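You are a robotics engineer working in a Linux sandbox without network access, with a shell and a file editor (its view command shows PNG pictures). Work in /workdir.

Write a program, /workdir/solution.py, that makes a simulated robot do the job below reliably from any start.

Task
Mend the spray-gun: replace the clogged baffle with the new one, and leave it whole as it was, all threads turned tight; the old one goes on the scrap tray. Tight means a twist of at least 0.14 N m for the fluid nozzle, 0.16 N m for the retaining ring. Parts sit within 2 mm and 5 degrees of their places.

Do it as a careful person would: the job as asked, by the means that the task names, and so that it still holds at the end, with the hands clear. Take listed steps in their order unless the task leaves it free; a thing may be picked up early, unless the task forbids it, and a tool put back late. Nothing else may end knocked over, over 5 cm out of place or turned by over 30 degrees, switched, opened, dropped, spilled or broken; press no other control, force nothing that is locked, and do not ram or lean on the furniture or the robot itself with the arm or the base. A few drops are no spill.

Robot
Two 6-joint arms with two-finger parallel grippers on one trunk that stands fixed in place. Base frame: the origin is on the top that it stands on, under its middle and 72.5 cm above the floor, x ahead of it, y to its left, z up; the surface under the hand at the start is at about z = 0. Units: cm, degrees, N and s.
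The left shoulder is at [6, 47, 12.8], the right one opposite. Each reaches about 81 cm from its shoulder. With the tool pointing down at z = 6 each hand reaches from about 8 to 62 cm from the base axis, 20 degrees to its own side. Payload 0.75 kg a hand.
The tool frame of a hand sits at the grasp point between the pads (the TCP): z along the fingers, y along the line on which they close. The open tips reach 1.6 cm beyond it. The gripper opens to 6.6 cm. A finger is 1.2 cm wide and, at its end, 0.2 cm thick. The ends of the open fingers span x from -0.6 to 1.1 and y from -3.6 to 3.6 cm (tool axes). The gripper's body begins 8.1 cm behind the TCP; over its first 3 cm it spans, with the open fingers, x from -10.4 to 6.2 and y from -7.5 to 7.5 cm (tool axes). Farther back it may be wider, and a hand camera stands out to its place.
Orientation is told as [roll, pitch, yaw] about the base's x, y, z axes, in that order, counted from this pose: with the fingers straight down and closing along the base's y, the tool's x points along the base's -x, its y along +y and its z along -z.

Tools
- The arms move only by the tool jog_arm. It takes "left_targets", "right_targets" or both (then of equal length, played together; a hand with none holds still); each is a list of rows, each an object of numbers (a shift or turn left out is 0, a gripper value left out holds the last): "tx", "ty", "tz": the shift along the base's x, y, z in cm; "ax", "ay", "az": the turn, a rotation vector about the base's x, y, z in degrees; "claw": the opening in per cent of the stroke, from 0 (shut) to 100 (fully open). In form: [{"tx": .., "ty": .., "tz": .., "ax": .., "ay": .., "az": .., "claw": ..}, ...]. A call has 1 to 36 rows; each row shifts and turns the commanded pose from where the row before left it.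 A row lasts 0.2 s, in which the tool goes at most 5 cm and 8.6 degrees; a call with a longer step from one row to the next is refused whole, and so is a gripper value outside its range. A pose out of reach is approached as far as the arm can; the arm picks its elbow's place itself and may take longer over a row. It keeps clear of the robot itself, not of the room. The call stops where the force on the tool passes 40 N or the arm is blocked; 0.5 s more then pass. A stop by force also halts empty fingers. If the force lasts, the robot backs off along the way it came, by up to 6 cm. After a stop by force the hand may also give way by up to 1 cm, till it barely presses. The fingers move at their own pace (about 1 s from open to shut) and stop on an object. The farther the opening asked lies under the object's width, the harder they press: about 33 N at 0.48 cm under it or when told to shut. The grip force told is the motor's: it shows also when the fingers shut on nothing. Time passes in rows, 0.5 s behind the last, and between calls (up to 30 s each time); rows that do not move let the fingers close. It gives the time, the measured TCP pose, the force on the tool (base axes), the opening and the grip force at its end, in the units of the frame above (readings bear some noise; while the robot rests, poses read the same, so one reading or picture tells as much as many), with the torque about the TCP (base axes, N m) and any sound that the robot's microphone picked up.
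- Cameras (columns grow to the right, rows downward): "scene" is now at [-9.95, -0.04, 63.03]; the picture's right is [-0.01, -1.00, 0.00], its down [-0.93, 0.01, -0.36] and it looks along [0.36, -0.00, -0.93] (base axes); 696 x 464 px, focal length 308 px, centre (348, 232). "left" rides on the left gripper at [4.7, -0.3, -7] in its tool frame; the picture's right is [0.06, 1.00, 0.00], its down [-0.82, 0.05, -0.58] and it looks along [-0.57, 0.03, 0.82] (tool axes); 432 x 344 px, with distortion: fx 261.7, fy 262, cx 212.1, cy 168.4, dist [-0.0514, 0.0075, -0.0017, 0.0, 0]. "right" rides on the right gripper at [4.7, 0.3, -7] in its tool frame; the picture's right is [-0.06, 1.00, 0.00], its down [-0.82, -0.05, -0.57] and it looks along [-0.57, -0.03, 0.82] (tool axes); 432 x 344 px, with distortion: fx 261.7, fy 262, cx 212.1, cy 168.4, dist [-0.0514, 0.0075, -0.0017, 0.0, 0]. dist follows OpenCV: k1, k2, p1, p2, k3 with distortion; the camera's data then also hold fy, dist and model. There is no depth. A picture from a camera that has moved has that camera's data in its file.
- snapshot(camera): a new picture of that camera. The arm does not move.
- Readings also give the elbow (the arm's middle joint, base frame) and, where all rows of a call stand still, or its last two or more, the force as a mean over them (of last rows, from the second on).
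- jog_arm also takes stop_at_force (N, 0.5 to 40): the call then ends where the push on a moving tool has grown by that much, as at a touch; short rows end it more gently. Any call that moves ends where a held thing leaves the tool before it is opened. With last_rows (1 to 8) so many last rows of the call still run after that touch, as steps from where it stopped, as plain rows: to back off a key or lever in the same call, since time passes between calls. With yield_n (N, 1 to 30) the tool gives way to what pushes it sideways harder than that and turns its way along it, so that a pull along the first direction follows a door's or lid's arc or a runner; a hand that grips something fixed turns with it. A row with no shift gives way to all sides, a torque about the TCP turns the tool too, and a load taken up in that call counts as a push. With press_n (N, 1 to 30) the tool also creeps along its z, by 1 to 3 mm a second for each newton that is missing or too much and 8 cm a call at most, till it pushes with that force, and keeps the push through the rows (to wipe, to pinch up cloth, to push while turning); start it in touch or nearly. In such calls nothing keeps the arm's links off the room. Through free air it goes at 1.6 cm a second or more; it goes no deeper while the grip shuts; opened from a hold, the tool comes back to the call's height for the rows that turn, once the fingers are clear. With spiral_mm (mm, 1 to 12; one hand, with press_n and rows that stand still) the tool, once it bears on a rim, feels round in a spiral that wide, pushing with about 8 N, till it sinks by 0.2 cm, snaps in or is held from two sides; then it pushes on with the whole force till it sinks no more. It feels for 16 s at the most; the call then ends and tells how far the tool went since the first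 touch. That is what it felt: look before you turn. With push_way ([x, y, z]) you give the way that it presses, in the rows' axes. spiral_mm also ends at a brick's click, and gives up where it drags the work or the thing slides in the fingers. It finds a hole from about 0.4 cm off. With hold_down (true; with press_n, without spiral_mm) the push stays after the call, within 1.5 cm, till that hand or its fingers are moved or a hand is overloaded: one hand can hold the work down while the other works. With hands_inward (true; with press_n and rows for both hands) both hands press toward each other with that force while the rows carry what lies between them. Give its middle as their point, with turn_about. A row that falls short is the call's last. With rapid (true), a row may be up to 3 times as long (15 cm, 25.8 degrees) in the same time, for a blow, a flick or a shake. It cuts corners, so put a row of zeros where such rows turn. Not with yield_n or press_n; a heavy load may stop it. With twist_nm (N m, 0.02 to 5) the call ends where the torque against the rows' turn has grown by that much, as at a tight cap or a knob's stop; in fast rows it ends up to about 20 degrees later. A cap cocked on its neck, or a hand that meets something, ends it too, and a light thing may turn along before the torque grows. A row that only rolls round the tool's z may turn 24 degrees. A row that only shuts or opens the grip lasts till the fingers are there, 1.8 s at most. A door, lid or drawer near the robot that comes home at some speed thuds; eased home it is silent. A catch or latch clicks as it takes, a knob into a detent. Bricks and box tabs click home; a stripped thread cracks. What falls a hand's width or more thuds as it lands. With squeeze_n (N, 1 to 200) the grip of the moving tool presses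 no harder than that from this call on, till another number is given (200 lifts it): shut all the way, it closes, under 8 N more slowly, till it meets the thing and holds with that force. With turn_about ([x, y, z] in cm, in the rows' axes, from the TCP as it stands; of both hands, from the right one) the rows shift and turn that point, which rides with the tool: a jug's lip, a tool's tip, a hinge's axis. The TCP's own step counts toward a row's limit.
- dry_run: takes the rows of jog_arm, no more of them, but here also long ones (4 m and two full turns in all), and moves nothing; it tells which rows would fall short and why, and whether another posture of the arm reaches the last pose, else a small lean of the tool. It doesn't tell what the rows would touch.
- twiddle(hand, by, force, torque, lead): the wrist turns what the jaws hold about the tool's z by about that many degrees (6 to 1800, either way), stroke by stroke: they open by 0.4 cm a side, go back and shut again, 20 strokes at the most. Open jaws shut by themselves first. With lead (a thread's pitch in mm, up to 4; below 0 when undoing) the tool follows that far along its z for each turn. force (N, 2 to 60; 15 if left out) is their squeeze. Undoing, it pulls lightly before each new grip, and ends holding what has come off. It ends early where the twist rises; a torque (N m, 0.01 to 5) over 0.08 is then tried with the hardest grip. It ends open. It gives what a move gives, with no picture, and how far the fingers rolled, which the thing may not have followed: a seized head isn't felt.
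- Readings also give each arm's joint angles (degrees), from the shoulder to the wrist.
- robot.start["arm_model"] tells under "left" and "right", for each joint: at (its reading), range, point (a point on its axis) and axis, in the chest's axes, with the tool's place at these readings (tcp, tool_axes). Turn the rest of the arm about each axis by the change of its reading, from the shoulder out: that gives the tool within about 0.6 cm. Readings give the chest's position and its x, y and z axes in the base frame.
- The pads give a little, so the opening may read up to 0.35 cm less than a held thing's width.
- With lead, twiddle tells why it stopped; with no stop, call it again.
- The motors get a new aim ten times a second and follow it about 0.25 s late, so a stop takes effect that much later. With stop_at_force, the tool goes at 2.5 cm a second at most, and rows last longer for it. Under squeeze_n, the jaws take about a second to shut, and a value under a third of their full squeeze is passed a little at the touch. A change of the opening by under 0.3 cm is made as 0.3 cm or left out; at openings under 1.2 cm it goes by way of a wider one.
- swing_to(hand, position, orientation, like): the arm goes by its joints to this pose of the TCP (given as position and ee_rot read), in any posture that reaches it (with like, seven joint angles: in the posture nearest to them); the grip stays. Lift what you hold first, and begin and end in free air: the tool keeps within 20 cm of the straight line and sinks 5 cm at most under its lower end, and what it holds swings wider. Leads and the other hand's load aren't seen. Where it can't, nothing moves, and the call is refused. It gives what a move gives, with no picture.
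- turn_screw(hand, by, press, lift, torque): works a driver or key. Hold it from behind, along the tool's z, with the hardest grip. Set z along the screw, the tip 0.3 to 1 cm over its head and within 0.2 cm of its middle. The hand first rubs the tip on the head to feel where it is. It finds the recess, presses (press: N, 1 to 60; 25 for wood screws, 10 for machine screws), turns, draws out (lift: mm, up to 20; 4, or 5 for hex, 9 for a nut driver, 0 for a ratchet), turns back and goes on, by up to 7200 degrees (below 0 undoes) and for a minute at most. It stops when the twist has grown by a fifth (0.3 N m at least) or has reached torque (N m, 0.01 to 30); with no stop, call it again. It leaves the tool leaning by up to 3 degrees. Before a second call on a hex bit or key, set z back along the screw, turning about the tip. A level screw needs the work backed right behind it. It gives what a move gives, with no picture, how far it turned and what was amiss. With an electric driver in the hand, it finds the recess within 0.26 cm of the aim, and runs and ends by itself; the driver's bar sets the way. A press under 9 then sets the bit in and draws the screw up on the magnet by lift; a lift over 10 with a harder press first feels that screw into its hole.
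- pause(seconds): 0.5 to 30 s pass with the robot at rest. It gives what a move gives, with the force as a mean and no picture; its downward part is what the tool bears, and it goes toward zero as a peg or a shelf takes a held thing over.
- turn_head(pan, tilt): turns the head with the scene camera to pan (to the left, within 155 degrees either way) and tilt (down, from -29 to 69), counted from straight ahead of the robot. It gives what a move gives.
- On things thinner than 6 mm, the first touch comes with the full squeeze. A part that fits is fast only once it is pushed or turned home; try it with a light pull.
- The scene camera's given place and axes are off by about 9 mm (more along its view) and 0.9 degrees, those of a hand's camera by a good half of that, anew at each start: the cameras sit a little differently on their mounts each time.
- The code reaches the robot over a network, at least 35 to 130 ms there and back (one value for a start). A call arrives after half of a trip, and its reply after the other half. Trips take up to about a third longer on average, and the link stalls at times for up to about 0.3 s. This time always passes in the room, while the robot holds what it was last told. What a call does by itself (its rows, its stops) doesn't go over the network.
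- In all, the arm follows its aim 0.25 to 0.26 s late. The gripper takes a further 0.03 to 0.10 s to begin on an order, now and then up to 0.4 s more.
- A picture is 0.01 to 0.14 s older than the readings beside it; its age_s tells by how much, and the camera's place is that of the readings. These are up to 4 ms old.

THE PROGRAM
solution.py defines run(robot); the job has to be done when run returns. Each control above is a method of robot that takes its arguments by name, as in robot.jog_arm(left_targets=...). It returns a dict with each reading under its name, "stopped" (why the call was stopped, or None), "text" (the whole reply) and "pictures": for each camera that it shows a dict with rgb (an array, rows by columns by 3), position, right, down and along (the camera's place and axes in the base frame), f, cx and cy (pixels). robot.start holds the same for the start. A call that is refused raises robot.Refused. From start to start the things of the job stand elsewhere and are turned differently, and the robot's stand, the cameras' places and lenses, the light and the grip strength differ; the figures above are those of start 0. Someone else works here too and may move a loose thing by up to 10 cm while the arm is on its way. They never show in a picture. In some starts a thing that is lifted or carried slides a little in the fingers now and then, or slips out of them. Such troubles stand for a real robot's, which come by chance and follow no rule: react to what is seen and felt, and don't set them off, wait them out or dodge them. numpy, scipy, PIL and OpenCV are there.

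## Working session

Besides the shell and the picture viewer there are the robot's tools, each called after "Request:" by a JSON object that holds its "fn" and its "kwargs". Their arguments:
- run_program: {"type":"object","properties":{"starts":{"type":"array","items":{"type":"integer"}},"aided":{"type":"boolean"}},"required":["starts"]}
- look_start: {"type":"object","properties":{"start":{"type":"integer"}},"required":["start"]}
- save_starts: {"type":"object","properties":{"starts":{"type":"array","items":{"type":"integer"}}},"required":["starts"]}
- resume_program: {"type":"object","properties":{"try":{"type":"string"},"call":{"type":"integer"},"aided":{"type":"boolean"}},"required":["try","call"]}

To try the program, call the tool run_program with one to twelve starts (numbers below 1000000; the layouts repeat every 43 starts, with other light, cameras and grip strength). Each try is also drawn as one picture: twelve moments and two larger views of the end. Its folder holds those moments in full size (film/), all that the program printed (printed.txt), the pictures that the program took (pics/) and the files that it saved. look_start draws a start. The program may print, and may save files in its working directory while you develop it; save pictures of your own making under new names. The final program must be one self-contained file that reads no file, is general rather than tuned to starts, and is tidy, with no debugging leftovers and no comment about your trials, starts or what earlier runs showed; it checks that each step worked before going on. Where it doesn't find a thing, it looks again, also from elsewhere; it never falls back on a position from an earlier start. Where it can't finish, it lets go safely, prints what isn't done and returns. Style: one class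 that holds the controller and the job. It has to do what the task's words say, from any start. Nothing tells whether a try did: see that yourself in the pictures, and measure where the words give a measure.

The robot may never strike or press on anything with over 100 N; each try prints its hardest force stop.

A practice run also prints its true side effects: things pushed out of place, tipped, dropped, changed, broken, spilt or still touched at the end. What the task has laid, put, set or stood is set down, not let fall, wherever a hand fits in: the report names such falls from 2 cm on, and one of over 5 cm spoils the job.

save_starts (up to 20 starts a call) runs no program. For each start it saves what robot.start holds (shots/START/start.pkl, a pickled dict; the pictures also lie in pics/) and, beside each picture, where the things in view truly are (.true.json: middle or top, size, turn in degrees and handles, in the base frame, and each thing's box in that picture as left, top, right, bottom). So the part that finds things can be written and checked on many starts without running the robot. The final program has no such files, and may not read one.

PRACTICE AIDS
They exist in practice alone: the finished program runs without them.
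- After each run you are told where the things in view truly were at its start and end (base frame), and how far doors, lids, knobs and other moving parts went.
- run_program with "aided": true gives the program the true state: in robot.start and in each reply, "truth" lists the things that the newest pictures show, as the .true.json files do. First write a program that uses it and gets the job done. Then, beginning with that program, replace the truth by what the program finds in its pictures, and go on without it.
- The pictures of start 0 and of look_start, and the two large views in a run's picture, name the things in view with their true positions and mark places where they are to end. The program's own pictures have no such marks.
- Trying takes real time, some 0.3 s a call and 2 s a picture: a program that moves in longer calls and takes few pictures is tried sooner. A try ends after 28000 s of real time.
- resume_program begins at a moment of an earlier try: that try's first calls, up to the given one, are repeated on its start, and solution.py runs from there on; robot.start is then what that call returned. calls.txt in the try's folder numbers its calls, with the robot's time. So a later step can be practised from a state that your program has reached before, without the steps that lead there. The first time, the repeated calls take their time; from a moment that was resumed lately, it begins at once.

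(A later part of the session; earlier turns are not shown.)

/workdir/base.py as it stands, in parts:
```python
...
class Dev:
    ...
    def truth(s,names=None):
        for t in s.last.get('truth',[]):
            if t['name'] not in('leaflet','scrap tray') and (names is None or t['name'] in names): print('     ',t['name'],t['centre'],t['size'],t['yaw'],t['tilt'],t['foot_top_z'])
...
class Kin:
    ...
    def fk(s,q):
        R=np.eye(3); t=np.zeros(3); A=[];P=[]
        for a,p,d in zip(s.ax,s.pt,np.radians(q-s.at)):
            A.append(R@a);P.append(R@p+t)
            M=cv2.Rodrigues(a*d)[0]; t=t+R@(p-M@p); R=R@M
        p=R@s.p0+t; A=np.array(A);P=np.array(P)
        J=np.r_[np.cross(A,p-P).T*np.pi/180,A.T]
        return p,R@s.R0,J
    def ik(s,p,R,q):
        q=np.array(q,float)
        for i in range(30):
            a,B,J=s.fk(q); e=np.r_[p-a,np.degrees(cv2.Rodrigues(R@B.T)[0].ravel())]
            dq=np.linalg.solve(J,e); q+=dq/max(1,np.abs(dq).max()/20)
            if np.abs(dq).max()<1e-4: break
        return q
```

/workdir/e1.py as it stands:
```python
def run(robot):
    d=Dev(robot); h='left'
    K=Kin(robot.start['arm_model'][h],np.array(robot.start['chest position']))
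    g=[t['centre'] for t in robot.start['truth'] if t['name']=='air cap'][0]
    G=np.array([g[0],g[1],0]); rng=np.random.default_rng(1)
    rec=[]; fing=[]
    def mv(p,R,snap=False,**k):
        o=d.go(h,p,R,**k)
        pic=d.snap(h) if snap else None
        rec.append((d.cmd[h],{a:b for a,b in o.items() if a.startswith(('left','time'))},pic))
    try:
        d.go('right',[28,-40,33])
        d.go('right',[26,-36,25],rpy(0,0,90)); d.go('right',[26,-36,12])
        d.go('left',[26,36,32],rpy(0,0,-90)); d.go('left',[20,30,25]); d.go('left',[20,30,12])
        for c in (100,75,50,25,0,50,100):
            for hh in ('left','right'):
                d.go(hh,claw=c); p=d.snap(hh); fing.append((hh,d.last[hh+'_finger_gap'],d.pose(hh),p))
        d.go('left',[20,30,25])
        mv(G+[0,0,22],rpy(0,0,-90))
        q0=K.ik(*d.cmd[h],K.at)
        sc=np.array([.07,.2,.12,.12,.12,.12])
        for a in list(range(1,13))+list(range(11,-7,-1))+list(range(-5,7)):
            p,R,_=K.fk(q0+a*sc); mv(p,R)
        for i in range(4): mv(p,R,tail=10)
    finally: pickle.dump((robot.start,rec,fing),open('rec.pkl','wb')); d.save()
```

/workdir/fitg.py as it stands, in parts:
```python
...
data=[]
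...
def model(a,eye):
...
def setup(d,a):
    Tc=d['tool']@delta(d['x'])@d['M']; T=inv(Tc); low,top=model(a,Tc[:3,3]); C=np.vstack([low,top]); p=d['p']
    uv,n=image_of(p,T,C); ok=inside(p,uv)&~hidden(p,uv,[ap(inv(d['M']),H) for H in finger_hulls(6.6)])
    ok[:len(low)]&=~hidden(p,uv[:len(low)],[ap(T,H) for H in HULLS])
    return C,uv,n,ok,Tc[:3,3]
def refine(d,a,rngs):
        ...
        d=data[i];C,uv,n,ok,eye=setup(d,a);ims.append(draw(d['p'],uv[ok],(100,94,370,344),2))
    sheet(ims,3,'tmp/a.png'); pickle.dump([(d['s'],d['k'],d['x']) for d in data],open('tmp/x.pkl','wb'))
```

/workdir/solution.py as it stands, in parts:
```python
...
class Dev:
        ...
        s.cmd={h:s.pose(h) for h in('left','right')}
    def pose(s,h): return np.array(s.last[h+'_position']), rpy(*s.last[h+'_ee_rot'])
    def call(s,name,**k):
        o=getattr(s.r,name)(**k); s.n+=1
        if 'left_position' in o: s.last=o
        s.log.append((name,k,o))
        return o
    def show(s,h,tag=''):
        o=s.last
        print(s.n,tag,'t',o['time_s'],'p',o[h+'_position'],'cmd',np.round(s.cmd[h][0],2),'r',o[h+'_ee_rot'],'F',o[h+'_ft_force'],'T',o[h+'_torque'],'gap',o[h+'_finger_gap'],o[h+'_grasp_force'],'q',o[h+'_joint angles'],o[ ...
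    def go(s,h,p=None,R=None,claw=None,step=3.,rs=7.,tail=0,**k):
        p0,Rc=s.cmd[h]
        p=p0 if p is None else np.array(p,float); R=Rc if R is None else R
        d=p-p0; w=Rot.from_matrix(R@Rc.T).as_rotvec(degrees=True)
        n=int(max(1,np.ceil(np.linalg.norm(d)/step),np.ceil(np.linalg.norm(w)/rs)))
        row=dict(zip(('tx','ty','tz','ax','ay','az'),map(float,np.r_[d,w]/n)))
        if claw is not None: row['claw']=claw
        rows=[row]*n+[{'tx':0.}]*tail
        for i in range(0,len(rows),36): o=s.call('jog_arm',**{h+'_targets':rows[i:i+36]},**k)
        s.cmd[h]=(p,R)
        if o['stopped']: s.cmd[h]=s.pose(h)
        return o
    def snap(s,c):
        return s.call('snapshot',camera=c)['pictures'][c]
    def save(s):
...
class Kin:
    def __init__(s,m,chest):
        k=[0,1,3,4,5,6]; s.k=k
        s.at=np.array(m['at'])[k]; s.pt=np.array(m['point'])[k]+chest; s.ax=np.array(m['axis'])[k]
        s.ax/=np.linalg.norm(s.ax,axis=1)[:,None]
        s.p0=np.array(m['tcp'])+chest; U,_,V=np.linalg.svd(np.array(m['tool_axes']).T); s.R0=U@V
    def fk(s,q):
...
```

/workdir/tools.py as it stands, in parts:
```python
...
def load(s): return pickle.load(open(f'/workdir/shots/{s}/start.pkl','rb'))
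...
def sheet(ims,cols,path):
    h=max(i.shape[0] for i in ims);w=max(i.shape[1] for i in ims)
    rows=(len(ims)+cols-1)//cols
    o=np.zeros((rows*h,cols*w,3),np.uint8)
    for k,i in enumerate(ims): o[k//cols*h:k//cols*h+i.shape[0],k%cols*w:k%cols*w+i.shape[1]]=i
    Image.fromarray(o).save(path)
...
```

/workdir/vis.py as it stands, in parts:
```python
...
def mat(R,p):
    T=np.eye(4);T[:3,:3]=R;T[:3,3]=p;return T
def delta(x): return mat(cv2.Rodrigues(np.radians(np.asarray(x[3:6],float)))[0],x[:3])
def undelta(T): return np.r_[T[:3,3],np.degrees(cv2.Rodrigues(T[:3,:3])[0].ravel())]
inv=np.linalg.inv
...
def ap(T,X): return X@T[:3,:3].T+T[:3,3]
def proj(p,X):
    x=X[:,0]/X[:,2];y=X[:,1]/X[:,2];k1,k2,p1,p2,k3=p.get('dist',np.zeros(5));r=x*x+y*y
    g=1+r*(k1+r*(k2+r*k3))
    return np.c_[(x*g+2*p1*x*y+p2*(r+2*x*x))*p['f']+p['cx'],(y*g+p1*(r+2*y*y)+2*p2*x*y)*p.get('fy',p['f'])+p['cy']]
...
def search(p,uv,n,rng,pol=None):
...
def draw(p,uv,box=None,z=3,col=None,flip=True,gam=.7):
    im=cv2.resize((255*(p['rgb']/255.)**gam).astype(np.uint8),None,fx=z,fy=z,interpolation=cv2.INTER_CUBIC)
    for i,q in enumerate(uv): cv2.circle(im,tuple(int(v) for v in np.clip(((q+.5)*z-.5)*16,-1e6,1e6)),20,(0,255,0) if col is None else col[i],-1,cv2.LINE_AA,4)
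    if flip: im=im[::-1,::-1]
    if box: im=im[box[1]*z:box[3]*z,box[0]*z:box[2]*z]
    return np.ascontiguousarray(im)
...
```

View /workdir/tmp/a.png

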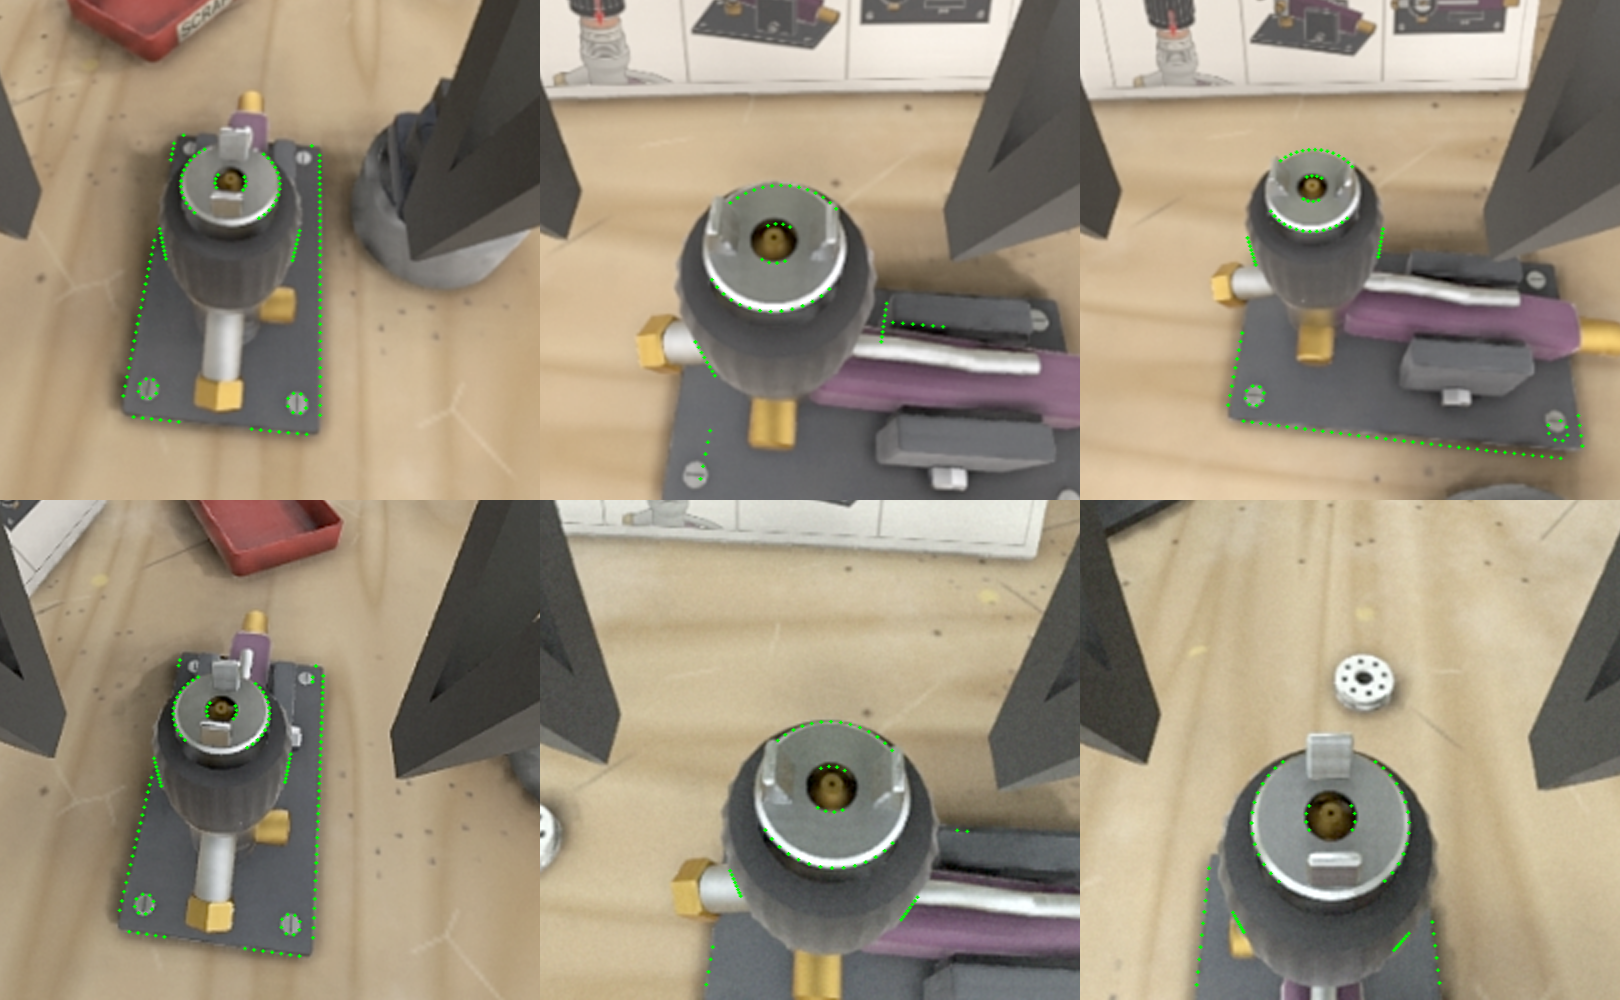

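```bash
cd /workdir; cat > fitg2.py <<'E'
from fitg import *
from base import Kin
import fitg
X={(s,k):x for s,k,x in pickle.load(open('tmp/x.pkl','rb'))}
S=[0,1,4,12];KS={}
for s in S:
    st=load(s);KS[s]=Kin(st['arm_model']['left'],np.array(st['chest position']));g=truth(s)['air cap']['centre']
    for d in data:
        if d['s']==s:
            d['G']=mat(np.eye(3),[g[0],g[1],0]);d['read']=d['G']@d['tool'];d['x']=X[s,d['k']];d['e']=np.zeros(6)
            d['q']=KS[s].ik(d['read'][:3,3],d['read'][:3,:3],np.array([75,0,90,0,90,0.]))
            d['M0']=d['M']
a=np.array([5,4.4,-13.5,.9,3.83,3.1,-12.45,.9,.5,1.52,.48,2.4])
P={s:np.zeros(18) for s in S}; tip=np.zeros(3)
def campose(d,v,tip,e):
    p,R,_=KS[d['s']].fk(d['q']+v[:6]); 
    return delta(v[6:12])@inv(d['G'])@mat(R,p)@delta(e)@mat(np.eye(3),tip)@d['M0']@delta(v[12:18])
SP=np.r_[[2]*6,.2,.2,.2,.3,.3,.3,.03,.03,.03,.2,.2,.2];SE=np.array([.03,.03,.03,.1,.1,.1])
na=len(a);N=na+3+18*4+6*len(data)
def step(use):
    global a,tip
    H=np.zeros((N,N));b=np.zeros(N);rs=[]
    for i,d in enumerate(data):
        j=na+3+18*S.index(d['s']);k=na+3+72+6*i
        H[k:k+6,k:k+6]+=np.diag(1/SE**2);b[k:k+6]+=d['e']/SE**2
        if not use(d): continue
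        t,n,ok,eye=d['obs'];T0=campose(d,P[d['s']],tip,d['e'])
        v=np.r_[tip,P[d['s']],d['e']];B=np.array([undelta(inv(T0)@campose(d,w[3:21],w[:3],w[21:]))/1e-3 for w in v+1e-3*np.eye(27)]).T
        f=lambda v:((proj(d['p'],ap(inv(T0@delta(v[:6])),np.vstack(model(v[6:],eye))[:,:3]))-t)*n).sum(1)[ok]
        v=np.r_[np.zeros(6),a];r=f(v);J=np.array([(f(v+1e-3*u)-r)/1e-3 for u in np.eye(len(v))]).T;w=1/(1+(r/d.get('sg',.6))**2)
        J=np.c_[J[:,6:],J[:,:6]@B];ix=np.r_[0:na+3,j:j+18,k:k+6]
        H[np.ix_(ix,ix)]+=J.T@(w[:,None]*J);b[ix]+=J.T@(w*r);rs.append(r)
    for m,s in enumerate(S):
        j=na+3+18*m;H[j:j+18,j:j+18]+=np.diag(1/SP**2);b[j:j+18]+=P[s]/SP**2
    H[:na+3,:na+3]+=np.eye(na+3)*10; H[na+2,na+2]+=1e4
    dx=-np.linalg.solve(H,b);a=a+dx[:na];tip=tip+dx[na:na+3]
    for m,s in enumerate(S):P[s]=P[s]+dx[na+3+18*m:na+21+18*m]
    for i,d in enumerate(data):d['e']=d['e']+dx[na+75+6*i:na+81+6*i]
    return np.median(np.abs(np.concatenate(rs)))
def observe(d,rng):
    d['x']=undelta(inv(d['tool'])@campose(d,P[d['s']],tip,d['e'])@inv(d['M']))
    C,uv,n,ok,eye=setup(d,a);off,e=search(d['p'],uv,n,rng,C[:,6:]);d['obs']=(uv+off[:,None]*n,n,ok&(e>.02),eye);d['sg']=max(.5,rng/6)
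for d in data: d['sc']=refine(d,a,(3,2));d['sg']=5
for it in range(3): m=step(lambda d:d['sc']>.56)
for rng in (12,12,8,6,4,3,3,2,2,2,2):
    for d in data: observe(d,rng)
    m=step(lambda d:True);m=step(lambda d:True)
print(m,dict(zip(names,a.round(3).tolist())),tip)
for s in S: print(s,P[s])
print(np.array([d['e'] for d in data]).std(0))
ims=[]
for i in (0,15,19,23*2+16,23*3+18,23*3+22):
    d=data[i];observe(d,2);C,uv,n,ok,eye=setup(d,a);ims.append(draw(d['p'],uv[ok],(100,94,370,344),2))
sheet(ims,3,'tmp/a.png')
pickle.dump([(d['s'],d['k'],campose(d,P[d['s']],tip,d['e'])) for d in data],open('tmp/poses.pkl','wb'))
E
time python3 fitg2.py
```

```text
0.2510533268726982 {'px': 4.919, 'y0': 4.379, 'y1': -13.013, 'h': 1.665, 'sx': 3.811, 'sy0': 3.146, 'sy1': -12.297, 'sz': 1.084, 'sr': 0.494, 'cr': 1.53, 'hr': 0.48, 'rr': 2.412} [ 0.439 -0.066  0.017]
0 [-0.456 -0.292 -0.325  1.272  0.386  0.776  0.025  0.012  0.103  0.042  0.22  -0.029 -0.004  0.009  0.006  0.012 -0.084 -0.046]
1 [-0.543 -0.232  0.195  1.366  0.388  0.496  0.045 -0.046  0.051  0.062 -0.059 -0.054  0.007  0.003 -0.     0.033  0.092  0.029]
4 [ 0.596  0.215 -1.035  0.163 -1.234  3.11  -0.343  0.001 -0.032 -0.157  0.012  0.496  0.025 -0.024 -0.011  0.156  0.047 -0.127]
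12 [ 0.214 -0.183  0.156 -1.787  1.097  0.785  0.213 -0.179  0.139  0.167  0.363 -0.176 -0.028  0.011  0.005  0.122 -0.094  0.041]
[0.009 0.011 0.007 0.033 0.028 0.02 ]
real	0m37.334s
user	0m36.937s
sys	0m0.268s
```

View /workdir/tmp/a.png

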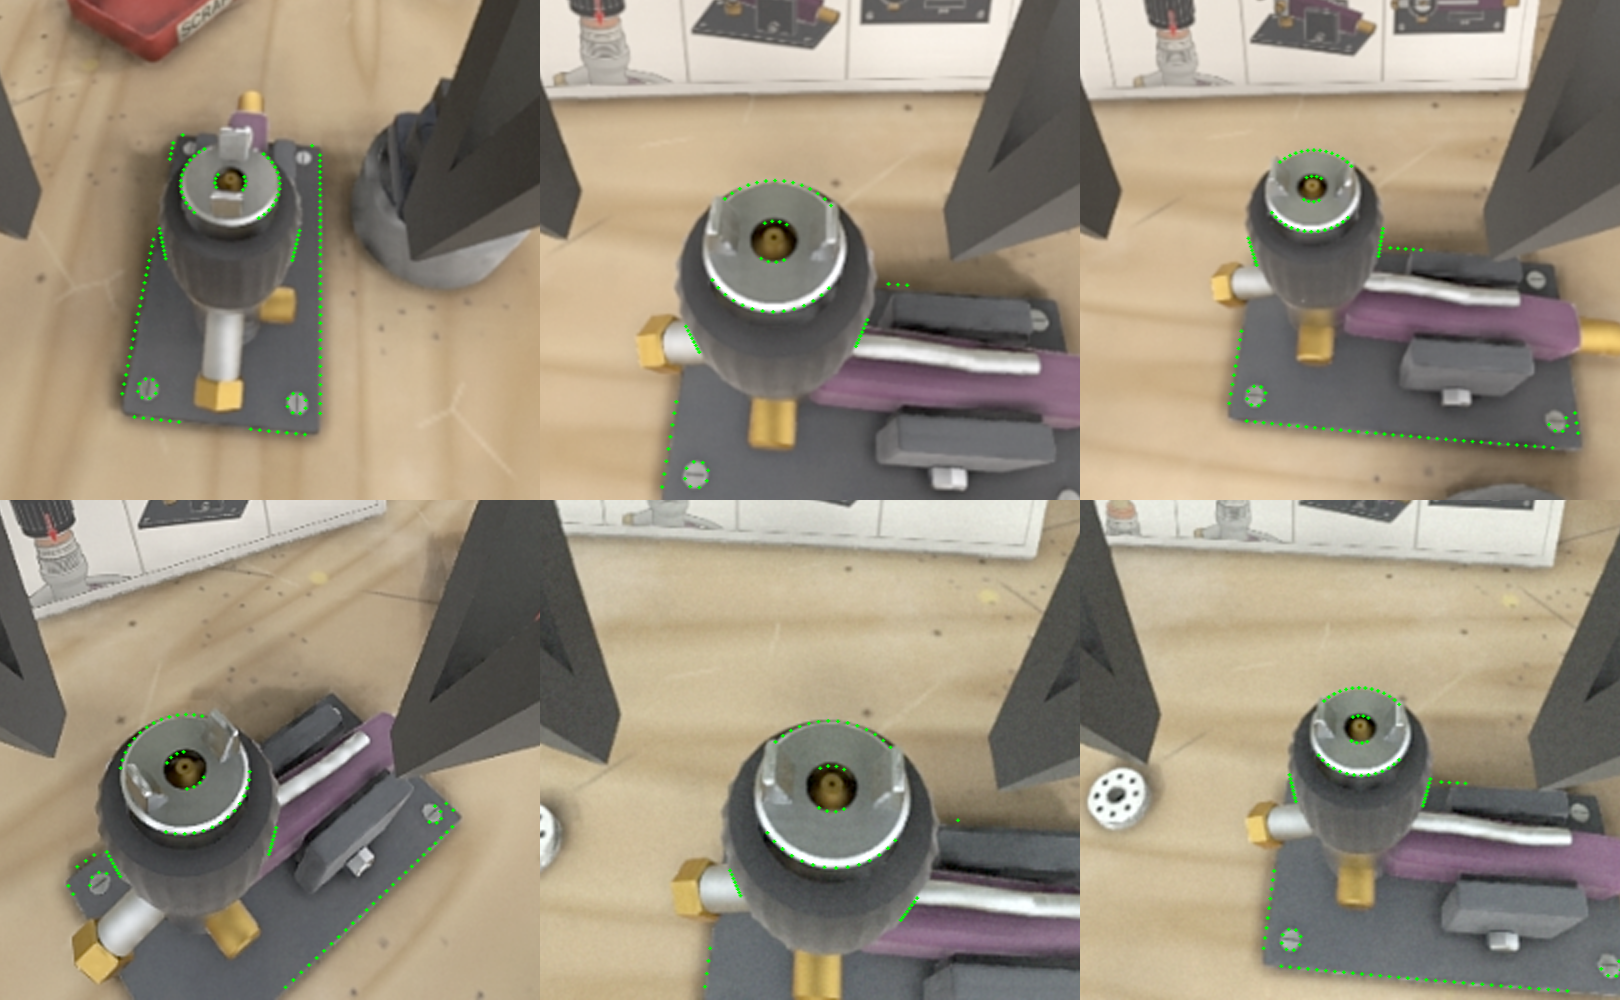

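```bash
cd /workdir; cat > core.py <<'E'
from types import SimpleNamespace as Record

import cv2
import numpy as np
from numpy.linalg import inv, norm, solve
from scipy.spatial.transform import Rotation

DOWN = np.diag([-1.0, 1.0, -1.0])
JOINTS = [0, 1, 3, 4, 5, 6]
STROKE = 6.6
TIP = 1.6
PLAY = np.array([0.12, 1.0, 0.2, 0.15, 0.25, 0.15])
SLACK = np.array([0.15, 0.15, 0.2, 0.5, 0.5, 0.5])
JITTER = np.array([0.02, 0.02, 0.02, 0.08, 0.08, 0.08])

ANY = (0, 0, 0)
LIGHT = (-0.33, -0.33, -0.33)
DARK = (0.33, 0.33, 0.33)
GREY = (0.9, 0.1, -0.6)
BRASS = (-0.7, -0.3, 0.6)
RED = (-0.5, 0.6, 0.2)


class SprayGunJob:
    @staticmethod
    def rigid(x=(0, 0, 0), turn=(0, 0, 0)):
        T = np.eye(4)
        T[:3, :3] = cv2.Rodrigues(np.radians(np.array(turn, float)))[0]
        T[:3, 3] = x
        return T

    def step(self, x):
        return self.rigid(x[:3], x[3:])

    @staticmethod
    def unstep(T):
        return np.r_[T[:3, 3], Rotation.from_matrix(T[:3, :3]).as_rotvec(degrees=True)]

    @staticmethod
    def frame(R, x):
        U, _, V = np.linalg.svd(R)
        T = np.eye(4)
        T[:3, :3], T[:3, 3] = U @ V, x
        return T

    @staticmethod
    def apply(T, X):
        return X @ T[:3, :3].T + T[:3, 3]

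    def gap_between(self, A, B):
        """Shift and turn, in fixed axes, that lead from pose A to pose B."""
        turn = Rotation.from_matrix(B[:3, :3] @ A[:3, :3].T).as_rotvec(degrees=True)
        return np.r_[B[:3, 3] - A[:3, 3], turn]

    def moved(self, T, x):
        out = self.rigid(turn=x[3:]) @ T
        out[:3, 3] = T[:3, 3] + x[:3]
        return out

    def upright(self, x, yaw, lean=0):
        return self.rigid(x, (0, 0, yaw)) @ self.rigid(turn=(0, -lean, 0)) @ self.frame(DOWN, (0, 0, 0))

    # shapes
    @staticmethod
    def lathe(*circles, at=(0, 0), n=40):
        a = np.arange(n) * 2 * np.pi / n
        return np.vstack([np.c_[at[0] + r * np.cos(a), at[1] + r * np.sin(a), np.full(n, z)] for r, z in circles])

    @staticmethod
    def box(xs, ys, zs):
        return np.array([(x, y, z) for x in xs for y in ys for z in zs], float)

    def placed(self, T, solids):
        return [(self.apply(T, X), edge) for X, edge in solids]

    @staticmethod
    def fingers(gap, whole=True):
        tip = [(-0.05, 0, TIP), (0.93, 0, TIP), (0.93, 0.19, TIP), (1.55, 1.49, -1.4), (-1.47, 0.4, -2.4)]
        root = [(-2.9, 0.8, -6.4), (2.3, 4, -2.5), (2.3, 0.8, -5), (-2.6, 4, -5)]
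        X = np.array(tip + root * whole) + (0, gap / 2, 0)
        return [X, X * (1, -1, 1)]

    # arms
    def __init__(self, robot):
        self.robot, self.now = robot, robot.start
        self.random = np.random.default_rng(0)
        self.world = np.eye(4)
        self.left, self.right = self.new_arm("left"), self.new_arm("right")

    def new_arm(self, name):
        model, chest = self.now["arm_model"][name], np.array(self.now["chest position"])
        axes = np.array(model["axis"])[JOINTS]
        arm = Record(name=name, at=np.array(model["at"])[JOINTS], points=np.array(model["point"])[JOINTS] + chest,
                     axes=axes / norm(axes, axis=1)[:, None], limits=np.array(model["range"])[JOINTS],
                     tcp=self.frame(np.array(model["tool_axes"]).T, model["tcp"] + chest),
                     lag=np.array([-PLAY, PLAY]), way=np.ones(6, int), held=None, seen_at=np.zeros(3), cal=np.zeros(18),
                     cov=np.diag(np.r_[1, 1, 1, 2.5, 2.5, 3.5, 1.5, 1.5, 0.2, 0.3, 0.3, 2, SLACK] ** 2))
        arm.command = self.reading(arm)
        arm.given_mount = inv(arm.command) @ self.camera_pose(self.now["pictures"][name])
        arm.mount = arm.given_mount
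        return arm

    def reading(self, arm):
        turn = Rotation.from_euler("xyz", self.now[arm.name + "_ee_rot"], degrees=True).as_matrix()
        return self.frame(turn @ DOWN, self.now[arm.name + "_position"])

    def opening(self, arm):
        return self.now[arm.name + "_finger_gap"]

    def forward(self, arm, q):
        T, axes, points = np.eye(4), [], []
        for axis, point, angle in zip(arm.axes, arm.points, q - arm.at):
            axes.append(T[:3, :3] @ axis)
            points.append(self.apply(T, point))
            turn = self.rigid(turn=axis * angle)
            turn[:3, 3] = point - turn[:3, :3] @ point
            T = T @ turn
        T, axes = T @ arm.tcp, np.array(axes)
        return T, np.r_[np.radians(np.cross(axes, T[:3, 3] - points)).T, axes.T]

    def inverse(self, arm, T, q):
        for _ in range(40):
            now, J = self.forward(arm, q)
            error = self.gap_between(now, T)
            if norm(error) < 1e-3:
                return q
            change = solve(J.T @ J + 1e-5 * np.eye(6), J.T @ error)
            q = q + change / max(1, np.abs(change).max() / 20)
        return None

    def joints(self, arm, T=None):
        q = np.array(self.now[arm.name + "_joint angles"])[JOINTS]
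        return self.inverse(arm, self.reading(arm) if T is None else T, q)

    def tool(self, arm, q=None, cal=None):
        """True pose of the tool in the gun's frame."""
        q, cal = self.joints(arm) if q is None else q, arm.cal if cal is None else cal
        return self.moved(self.step(cal[6:12]) @ self.world @ self.forward(arm, q + cal[:6])[0], cal[12:])

    def joints_for(self, arm, T, q):
        T = inv(self.step(arm.cal[6:12]) @ self.world) @ self.moved(T, -arm.cal[12:])
        q = self.inverse(arm, T, q + arm.cal[:6])
        return None if q is None else q - arm.cal[:6]

    def call(self, name, **arguments):
        reply = getattr(self.robot, name)(**arguments)
        if "left_position" in reply:
            self.now = reply
        return reply

    def send(self, arm, poses, gap=None, **options):
        rows = []
        for T in poses:
            d = self.gap_between(arm.command, T)
            n = int(max(1, np.ceil(norm(d[:3]) / 4.9), np.ceil(norm(d[3:]) / 8.5)))
            rows += [dict(zip(("tx", "ty", "tz", "ax", "ay", "az"), (d / n).tolist())) for _ in range(n)]
            arm.command = T
        if gap is not None:
            rows[0]["claw"] = float(np.clip(100 * gap / STROKE, 0, 100))
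        for i in range(0, len(rows), 36):
            reply = self.call("jog_arm", **{arm.name + "_targets": rows[i:i + 36]}, **options)
            if reply["stopped"]:
                arm.command, arm.lag = self.reading(arm), np.array([-PLAY, PLAY])
                break
        return reply["stopped"]

    def follow(self, arm, path, gap=None, learn=True, **options):
        """Runs through true poses; each joint is led by the lag that its friction causes."""
        q = start = turned_at = self.joints(arm)
        poses, every = [], np.arange(6)
        run = np.zeros(6)
        for T in path:
            last, q = q, self.joints_for(arm, T, q)
            if q is None:
                raise RuntimeError("a place is out of reach")
            ahead = q - turned_at
            way = np.where(np.abs(ahead) > 0.03, ahead > 0, arm.way).astype(int)
            run = np.where(way == arm.way, run, 0) + np.abs(q - last)
            turned_at = np.where(np.abs(ahead) > 0.03, q, turned_at)
            arm.way = way
            aim = q + arm.lag[way, every]
            poses.append(self.forward(arm, aim)[0])
        stopped = self.send(arm, poses, gap, **options)
        if learn and not stopped:
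            now = self.joints(arm)
            miss = q - now
            short = (2 * arm.way - 1) * miss > 0
            moving = np.abs(now - start) > 0.08
            change = 0.7 * miss * (moving | short)
            arm.lag[arm.way, every] += change
            arm.lag[1 - arm.way, every] += change * np.where(PLAY < 0.5, 1, 0.3)
        return stopped

    def line(self, A, B, pace, turn=8.0):
        d = self.gap_between(A, B)
        n = int(max(1, np.ceil(norm(d[:3]) / pace), np.ceil(norm(d[3:]) / turn)))
        n += n > 2
        share = np.arange(1, n + 1) / n
        share = 0.6 * share + 0.4 * np.sin(share * np.pi / 2)
        return [self.moved(A, d * s) for s in share]

    def go(self, arm, *goals, pace=3.0, gap=None, within=None, **options):
        path = [self.tool(arm)]
        for T in goals:
            path += self.line(path[-1], T, pace)
        stopped = self.follow(arm, path[1:], gap, **options)
        for _ in range(8 if within else 0):
            miss = self.gap_between(self.tool(arm), goals[-1])
            if norm(miss / (1, 1, 1.5, 10, 10, 15)) < within:
                break
            self.follow(arm, goals[-1:])
        return stopped

    def grip(self, arm, gap, **options):
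        self.send(arm, [arm.command], gap, **options)
        return self.opening(arm)

    # seeing
    def camera_pose(self, picture):
        return self.frame(np.array([picture[k] for k in ("right", "down", "along")]).T, picture["position"])

    def view(self, picture):
        rgb = picture["rgb"]
        return Record(rgb=rgb, image=cv2.GaussianBlur(np.sqrt(rgb.astype(np.float32) / 255), (0, 0), 0.6),
                      focal=np.array([picture["f"], picture.get("fy", picture["f"])]),
                      centre=np.array([picture["cx"], picture["cy"]]), dist=picture.get("dist", np.zeros(5)),
                      given=self.camera_pose(picture), size=np.array(rgb.shape[1::-1]), blockers=[])

    def look(self, arm):
        view = self.view(self.call("snapshot", camera=arm.name)["pictures"][arm.name])
        view.q = self.joints(arm, view.given @ inv(arm.given_mount))
        view.blockers = [self.apply(inv(arm.mount), X) for X in self.fingers(self.opening(arm))]
        return view

    @staticmethod
    def project(view, X):
        p = X[..., :2] / np.maximum(X[..., 2:], 0.3)
        x, y = p[..., 0], p[..., 1]
        k1, k2, p1, p2, k3 = view.dist
        r = np.minimum(x * x + y * y, 2)
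        gain = 1 + r * (k1 + r * (k2 + r * k3))
        bent = np.stack([x * gain + 2 * p1 * x * y + p2 * (r + 2 * x * x),
                         y * gain + 2 * p2 * x * y + p1 * (r + 2 * y * y)], -1)
        return bent * view.focal + view.centre

    def outline(self, view, solids, pose, spacing=4.0):
        """Visible points on the rims of convex solids, which are listed from back to front."""
        covered = np.zeros(view.rgb.shape[:2], np.uint8)
        found = [np.zeros((0, 9))]
        for X, edge in (solids + [(self.apply(inv(pose), X), None) for X in view.blockers])[::-1]:
            uv = np.clip(self.project(view, self.apply(pose, X)), -3000, 3000).astype(np.float32)
            rim = cv2.convexHull(uv, returnPoints=False).ravel()
            rim = np.r_[rim, rim[0]]
            if edge is not None:
                along = np.r_[0, np.cumsum(norm(np.diff(uv[rim], axis=0), axis=1) + 1e-6)]
                n = max(8, int(along[-1] / spacing))
                s = (np.arange(n) + 0.5) * along[-1] / n
                k = np.searchsorted(along, s) - 1
                A, B = X[rim[k]], X[rim[k + 1]]
                P = A + (B - A) * ((s - along[k]) / (along[k + 1] - along[k]))[:, None]
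                at = np.round(self.project(view, self.apply(pose, P))).astype(int)
                keep = np.all((at > 3) & (at < view.size - 4), axis=1)
                keep[keep] = covered[at[keep, 1], at[keep, 0]] == 0
                found.append(np.c_[P, (B - A) / norm(B - A, axis=1)[:, None], np.tile(edge, (n, 1))][keep])
            polygon = np.round(uv[rim]).astype(np.int32)
            cv2.fillConvexPoly(covered, polygon, 1)
            cv2.polylines(covered, [polygon], True, 1, 4)
        return np.vstack(found)

    def edges(self, view, marks, pose, reach):
        """For each outline point: its normal in the picture, the way to the best edge, and that edge's strength."""
        X = self.apply(pose, marks[:, :3])
        uv = self.project(view, X)
        tangent = self.project(view, X + 0.01 * marks[:, 3:6] @ pose[:3, :3].T) - uv
        tangent /= norm(tangent, axis=1)[:, None] + 1e-12
        normal = tangent[:, ::-1] * (1, -1)
        s = np.arange(-reach - 1, reach + 1.01, 0.5)
        rays = uv[:, None] + s[:, None] * normal[:, None]
        profile = sum(cv2.remap(view.image, (rays + o * tangent[:, None]).astype(np.float32), None, cv2.INTER_LINEAR,
                                borderMode=cv2.BORDER_REPLICATE) for o in (-1, 0, 1)) / 3
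        slope, colour = profile[:, 2:] - profile[:, :-2], marks[:, None, 6:].astype(np.float32)
        e = np.where(colour.any(axis=2), (slope * colour).sum(axis=2), norm(slope, axis=2) / 1.73)
        before, here, after, s = e[:, :-2], e[:, 1:-1], e[:, 2:], s[2:-2]
        merit = (here > before) * (here >= after) * np.minimum(here, 0.08 + 0.3 * here) * np.exp(-(s / reach) ** 2)
        best = np.arange(len(X)), merit.argmax(axis=1)
        a, b, c = before[best], here[best], after[best]
        strength = b * (merit[best] > 0)
        offset = s[best[1]] + np.clip(0.25 * (a - c) / np.minimum(a - 2 * b + c, -1e-9), -0.25, 0.25)
        return X, normal, offset, strength

    def align(self, view, marks, pose, x, prior, reaches):
        for reach in reaches:
            T = pose @ self.step(x)
            X, normal, offset, strength = self.edges(view, marks, T, reach)
            g = np.c_[normal, -(normal * X[:, :2]).sum(axis=1) / X[:, 2]] * (view.focal[0] / X[:, 2:]) @ pose[:3, :3]
            J = np.c_[g, np.radians(np.cross((X - T[:3, 3]) @ pose[:3, :3], g))]
            trust, change = np.clip(strength / 0.04 - 0.2, 0, 1), np.zeros(6)
            for _ in range(4):
                w = trust / (1 + ((offset - J @ change) / max(0.5, reach / 4)) ** 2)
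                information = J.T @ (w[:, None] * J)
                change = solve(information + prior, J.T @ (w * offset) - prior @ x)
            x = x + change
        hits = trust * np.exp(-(offset - J @ change) ** 2)
        return x, hits.sum() / max(len(hits), 20), information

    def fit(self, view, solids, pose, cov, tries=0):
        """Refines a pose in the camera's frame; gives the correction, the share of edges met and the information."""
        prior, root = inv(cov), np.linalg.cholesky(cov)
        results = []
        for k in range(tries + 1):
            x = root @ self.random.normal(size=6) * (k > 0)
            for spacing, reaches in ((7, (12, 9, 6) if k else (4, 3)), (4, (4, 3))):
                marks = self.outline(view, solids, pose @ self.step(x), spacing)
                if len(marks) < 8:
                    break
                x, score, _ = self.align(view, marks, pose, x, prior, reaches)
            else:
                results.append((score - 0.003 * x @ prior @ x, x))
        x = max(results, key=lambda r: r[0])[1] if results else np.zeros(6)
        marks = self.outline(view, solids, pose @ self.step(x), 3)
        if len(marks) < 8:
            return x, 0, np.zeros((6, 6))
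        return self.align(view, marks, pose, x, prior, (3, 2, 2))

    def calibrate_mount(self, arm):
        view = self.look(arm)
        view.blockers = []
        tips = self.fingers(self.opening(arm), False)
        ends = [(np.vstack([X[3:] + (0, 0, 0.5), X[3:] - (0, 0, 1)]), None) for X in tips]
        cov = np.diag(np.array([0.5, 0.5, 0.5, 0.5, 0.5, 0.5]) ** 2)
        x, score, _ = self.fit(view, [(X, DARK) for X in tips] + ends, inv(arm.mount), cov, 20)
        if score > 0.6:
            arm.mount = inv(self.step(x)) @ arm.mount
        return score, x

    def sight(self, arm, view, solids, place, freedom=np.zeros(6), tries=0, least=0.35):
        """Finds an upright thing near its place and improves the arm's calibration by it."""
        def pose_at(cal):
            return inv(self.tool(arm, view.q, cal) @ arm.mount) @ place

        here = self.tool(arm, view.q)[:3, 3]
        keep = np.r_[np.ones(12), np.full(6, np.exp(-(norm(here - arm.seen_at) / 25) ** 1.5))]
        arm.cal, arm.seen_at = arm.cal * keep, here
        arm.cov = arm.cov * np.outer(keep, keep) + np.diag((1 - keep ** 2) * np.r_[np.zeros(12), SLACK ** 2])
        pose = pose_at(arm.cal)
        H = np.array([self.unstep(inv(pose) @ pose_at(arm.cal + 0.01 * e)) / 0.01 for e in np.eye(18)]).T
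        jitter = H[:, 12:] @ np.diag(JITTER ** 2) @ H[:, 12:].T
        cov = H @ arm.cov @ H.T + jitter + np.diag(np.square(freedom))
        x, score, information = self.fit(view, solids, pose, cov, tries)
        view.fitted = pose @ self.step(x)
        if score < least:
            return None, score
        gain = arm.cov @ H.T @ inv(cov)
        arm.cal = arm.cal + gain @ x
        arm.cov = arm.cov - gain @ (cov - inv(inv(cov) + information / 2)) @ gain.T
        return self.tool(arm, view.q) @ arm.mount @ view.fitted, score
E
cat > dev.py <<'E'

import pickle
np.set_printoptions(precision=2, suppress=True, linewidth=220)
class Dev(SprayGunJob):
    log = None
    def call(self, name, **k):
        if self.log is None: self.log = []; self.views = []
        o = super().call(name, **k)
        self.log.append((name, k, {a: b for a, b in o.items() if a != 'pictures'}))
        if o.get('truth'): self.tr = {t['name']: t for t in o['truth']}
        extra = {a: b for a, b in o.items() if not a.startswith(('left', 'right', 'chest', 'head', 'text', 'truth', 'pictures', 'time')) and b}
        if extra: print('   !', len(self.log), name, extra)
        return o
    def look(self, arm):
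        v = super().look(arm); self.views.append(v)
        v.arm = arm.name; v.n = len(self.log); v.gap = self.opening(arm); v.tool = self.tool(arm, v.q); v.mount = arm.mount; v.truth = getattr(self, 'tr', None)
        return v
    def show(self, arm, tag=''):
        o = self.now; h = arm.name; T = self.tool(arm); R = T[:3, :3]
        print(len(self.log), tag, 't', o['time_s'], 'p', T[:3, 3], 'zax', np.degrees(R[:2, 2]), 'yaw %.1f' % np.degrees(np.arctan2(-R[1, 0], -R[0, 0])), 'F', o[h + '_ft_force'], 'Tz', o[h + '_torque'][2], 'gap', o[h + '_finger_gap'], o[h + '_grasp_force'])
    def truth(self, *names):
        for n in names:
            t = self.tr.get(n)
            if t: print('      ', n, t['centre'], 'yaw', t['yaw'], 'tilt', t['tilt'], t['foot_top_z'])
    def save(self):
        pickle.dump((self.log, [{k: v for k, v in vars(w).items() if k != 'image'} for w in self.views],
                     {k: v for k, v in vars(self).items() if k in ('world', 'left', 'right')}), open('dev.pkl', 'wb'))
E
cat > m0.py <<'E'
def gun0(J):
    L, B = J.lathe, J.box
    S = [(B((-5, 5), (-13.5, 4.4), (0, .8)), GREY)]
    S += [(L((.49, .95), at=(x, y), n=12), LIGHT) for x in (-3.8, 3.8) for y in (3.15, -12.3)]
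    S += [(X, None) for X in (B((-3.2, 3.2), (-11.5, -5), (.7, 6)), B((-1.5, 1.5), (-16, 0), (3, 8)), B((-1, 1), (0, 6), (5, 9)), B((-3.5, 0), (-1, 1), (4, 6.5)), L((1.7, 3), (2, 11)))]
    S += [(L((2.3, 10.8), (2.41, 11.6), (2.41, 14.2), (2.25, 14.65)), None), (L((1.53, 14.6), (1.53, 15.9)), None), (L((1.53, 15.9)), LIGHT), (L((.48, 15.9)), DARK)]
    S += [(B((-.4, .4), (s * .8, s * 1.4), (15.9, 16.8)), None) for s in (-1, 1)]
    return S
E
cat > e1.py <<'E'
def run(robot):
    J = Dev(robot); A = J.left; U = J.upright
    g = [t['centre'] for t in robot.start['truth'] if t['name'] == 'air cap'][0]
    J.world = J.rigid((-g[0] + .5, -g[1] - .4, 0))
    def survey(z):
        J.go(A, U((0, 0, z + 5), -90)); J.look(A)
        J.go(A, U((-3, 0, z + 5), 0)); J.look(A)
        J.go(A, U((-7, 1, z + 4), 0, 20), U((-7, 1, z - 2), -10, 35)); J.look(A)
        J.go(A, U((-5, 5, z + 4), -45), U((0, 7, z + 4), -90), U((0, 6.5, z), -90, 20)); J.look(A)
        J.go(A, U((0, 5, z + 5), -90), U((0, 0, z + 5), -90))
    def unscrew(z, d):
        for k in range(12):
            J.go(A, U((0, 0, z), -100), gap=d + 1.2, within=.07); J.show(A, 'ready')
            J.grip(A, 0); J.show(A, 'grip')
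            J.follow(A, [U((0, 0, z + .1 + .4 * i / 24), -100 + 7.5 * i) for i in range(1, 25)], learn=False); J.show(A, 'turned')
            z1 = J.tool(A)[2, 3]
            J.go(A, U((0, 0, z + 1.2), 80), learn=False); J.show(A, 'pulled'); J.look(A); J.truth('retaining ring' if d > 4 else 'fluid nozzle')
            if J.tool(A)[2, 3] > z + .7: 
                J.go(A, U((0, 0, 22), 80), pace=.6); J.go(A, U((0, 0, 22), -10), U((0, 0, 22), -90)); return
            J.go(A, U((0, 0, z), 80), learn=False)
            J.grip(A, d + 1.2); z += .1 if d > 4 else .06
            J.go(A, U((0, 0, z), -10), U((0, 0, z), -100))
    def park(p, z):
        J.look(A)
        J.go(A, U((0, 9, 22), -90), U((*p, 12), -90), U((*p, z + 1.5), -90)); J.look(A)
        J.go(A, U((*p, z - .8), -90), pace=.3, learn=False); J.show(A, 'down'); J.look(A); J.truth(*J.tr)
        J.go(A, U((*p, J.tool(A)[2, 3]), -90), learn=False)
        J.grip(A, 6.6); J.go(A, U((*p, z + 3), -90)); J.look(A); J.go(A, U((*p, z + 8), -90)); J.look(A); J.go(A, U((0, 9, 22), -90))
    def take(z, d):
        J.go(A, U((0, 0, 20), -90), gap=d + 1.5); J.look(A); J.go(A, U((0, 0, z), -90), pace=1, within=.07); J.look(A); J.grip(A, 0); J.show(A, 'take'); J.look(A)
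        J.go(A, U((0, 0, z + 3.5), -90), pace=.4); J.show(A, 'lift'); J.look(A); J.go(A, U((0, 0, 22), -90))
    try:
        J.go(J.right, U((5, -45, 30), 0))
        J.go(A, U((3, 16, 32), -90), U((-3, 19, 16), -90))
        print(J.calibrate_mount(A), J.calibrate_mount(A))
        J.go(A, U((0, 10, 23), -90))
        for p, y in (((0, 4, 22), -90), ((0, 3, 20), -90), ((-4, 0, 23), 0), ((0, -5, 21), 80), ((0, 2, 20), -90)):
            if y != J.__dict__.get('y', -90): J.go(A, U((0, 0, 23), -5))
            J.y = y
            J.go(A, U(p, y)); P, sc = J.sight(A, J.look(A), gun0(J), np.eye(4), tries=30); print(sc, A.cal)
        unscrew(13.3, 4.8); park((-6, 20), 2)
        survey(17)
        take(16.1, 3.4); park((1, 20), 2.3)
        survey(16)
        J.go(A, U((0, 0, 19), -100)); unscrew(15.7, 2.2); park((8, 20), 1.9)
        survey(15)
        take(14.75, 3.1); park((-3, 14), 1.75)
        survey(15)
        take(13.65, 3.4); park((4, 14), 1.85)
        survey(15)
        J.go(A, U((-9, 1, 19), 0, 20), U((-12, 1, 9), -10, 35)); J.look(A); J.go(A, U((-12, 1, 20), -10, 20))
    finally: J.save()
E
cat core.py dev.py m0.py e1.py > solution.py
```

```text
(no output)
```

Request:
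{"fn": "run_program", "kwargs": {"starts": [12], "aided": true}}

```text
start 12: the program ran to its end; ended at 368 s after 269 calls; force stops 1, the hardest at 42 N; side effects: none; picture: runs/009_start12/film.png
truly, at the start (base frame, cm): new baffle middle [30.0, 23.5, 0.6], turned 52.0 degrees; air cap middle [27.0, 9.0, 15.3], turned -90.0 degrees; fluid nozzle middle [27.0, 9.0, 14.8], turned -90.0 degrees; retaining ring middle [27.0, 9.0, 12.7], turned -90.0 degrees; scrap tray middle [32.1, -15.6, 1.4], turned -40.0 degrees; leaflet middle [62.0, 15.2, 13.3], turned -93.0 degrees
truly, at the end (base frame, cm): new baffle middle [28.5, 23.0, 0.6], turned 52.0 degrees; seal ring middle [27.0, 9.0, 13.4], turned -67.0 degrees; air cap middle [27.4, 29.0, 1.5], turned -74.0 degrees; fluid nozzle middle [27.0, 9.0, 15.0], turned -65.0 degrees; retaining ring middle [20.2, 29.3, 1.9], turned 106.0 degrees; clogged baffle middle [27.0, 9.0, 12.4], turned -75.0 degrees; scrap tray middle [32.1, -15.6, 1.4], turned -40.0 degrees
ng left the tool; the commanded pose is now the measured one'}
216 down t 304.1 p [-3.12 13.98  1.77] zax [ 0.13 -0.27] yaw -90.1 F [-3.9, 8.5, 33.7] Tz -0.07 gap 0.0 25.8
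       new baffle [30.0, 23.5, 0.6] yaw 52.0 tilt 0 [0.0, 1.2]
       air cap [27.4, 29.0, 1.5] yaw -74.0 tilt 0 [0.0, 3.0]
       retaining ring [20.2, 29.3, 1.9] yaw 106.0 tilt 0 [0.0, 3.9]
       scrap tray [32.1, -15.6, 1.4] yaw -40.0 tilt 0 [0.0, 2.8]
       leaflet [62.0, 15.2, 13.3] yaw -93.0 tilt 0 [0.0, 26.5]
241 take t 330.7 p [ 0.07 -0.03 13.66] zax [ 0.23 -0.21] yaw -90.0 F [1.1, -2.0, 0.4] Tz 0.02 gap 3.19 33.0
243 lift t 333.5 p [ 0.08  0.42 15.57] zax [-0.7   1.83] yaw -89.8 F [0.1, 3.2, -29.6] Tz 0.04 gap 2.9 33.1
   ! 245 jog_arm {'stopped': 'stopped in row 4 (left hand): the held thing left the tool; the commanded pose is now the measured one', 'stopped in row 4 (left hand)': 'the held thing left the tool; the commanded pose is now the measured one'}
   ! 249 jog_arm {'stopped': 'stopped in row 10 (left hand): the force on the tool passed its limit at 42 N (the readings are from after the stop); the commanded pose is now the measured one', 'stops so far': '1, the hardest at 42 N', 'stopped in row 10 (left hand)': 'the force on the tool passed its limit at 42 N (the readings are from after the stop); the commanded pose is now the measured one'}
249 down t 341.8 p [ 4.48 13.63  3.03] zax [ 1.88 -1.89] yaw -89.8 F [1.5, -0.4, 3.1] Tz -0.01 gap 0.0 26.3
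       new baffle [30.7, 22.7, 0.6] yaw 53.0 tilt 0 [0.0, 1.2]
       air cap [27.4, 29.0, 1.5] yaw -74.0 tilt 0 [0.0, 3.0]
       retaining ring [20.2, 29.3, 1.9] yaw 106.0 tilt 0 [0.0, 3.9]
       scrap tray [32.1, -15.6, 1.4] yaw -40.0 tilt 0 [0.0, 2.8]
       leaflet [62.0, 15.2, 13.3] yaw -93.0 tilt 0 [0.0, 26.5]
   ! 251 jog_arm {'stops so far': '1, the hardest at 42 N'}
   ! 252 jog_arm {'stops so far': '1, the hardest at 42 N'}
   ! 253 jog_arm {'stops so far': '1, the hardest at 42 N'}
   ! 255 jog_arm {'stops so far': '1, the hardest at 42 N'}
   ! 257 jog_arm {'stops so far': '1, the hardest at 42 N'}
   ! 258 jog_arm {'stops so far': '1, the hardest at 42 N'}
   ! 260 jog_arm {'stops so far': '1, the hardest at 42 N'}
   ! 262 jog_arm {'stops so far': '1, the hardest at 42 N'}
   ! 264 jog_arm {'stops so far': '1, the hardest at 42 N'}
   ! 266 jog_arm {'stops so far': '1, the hardest at 42 N'}
   ! 267 jog_arm {'stops so far': '1, the hardest at 42 N'}
   ! 269 jog_arm {'stops so far': '1, the hardest at 42 N'}
```

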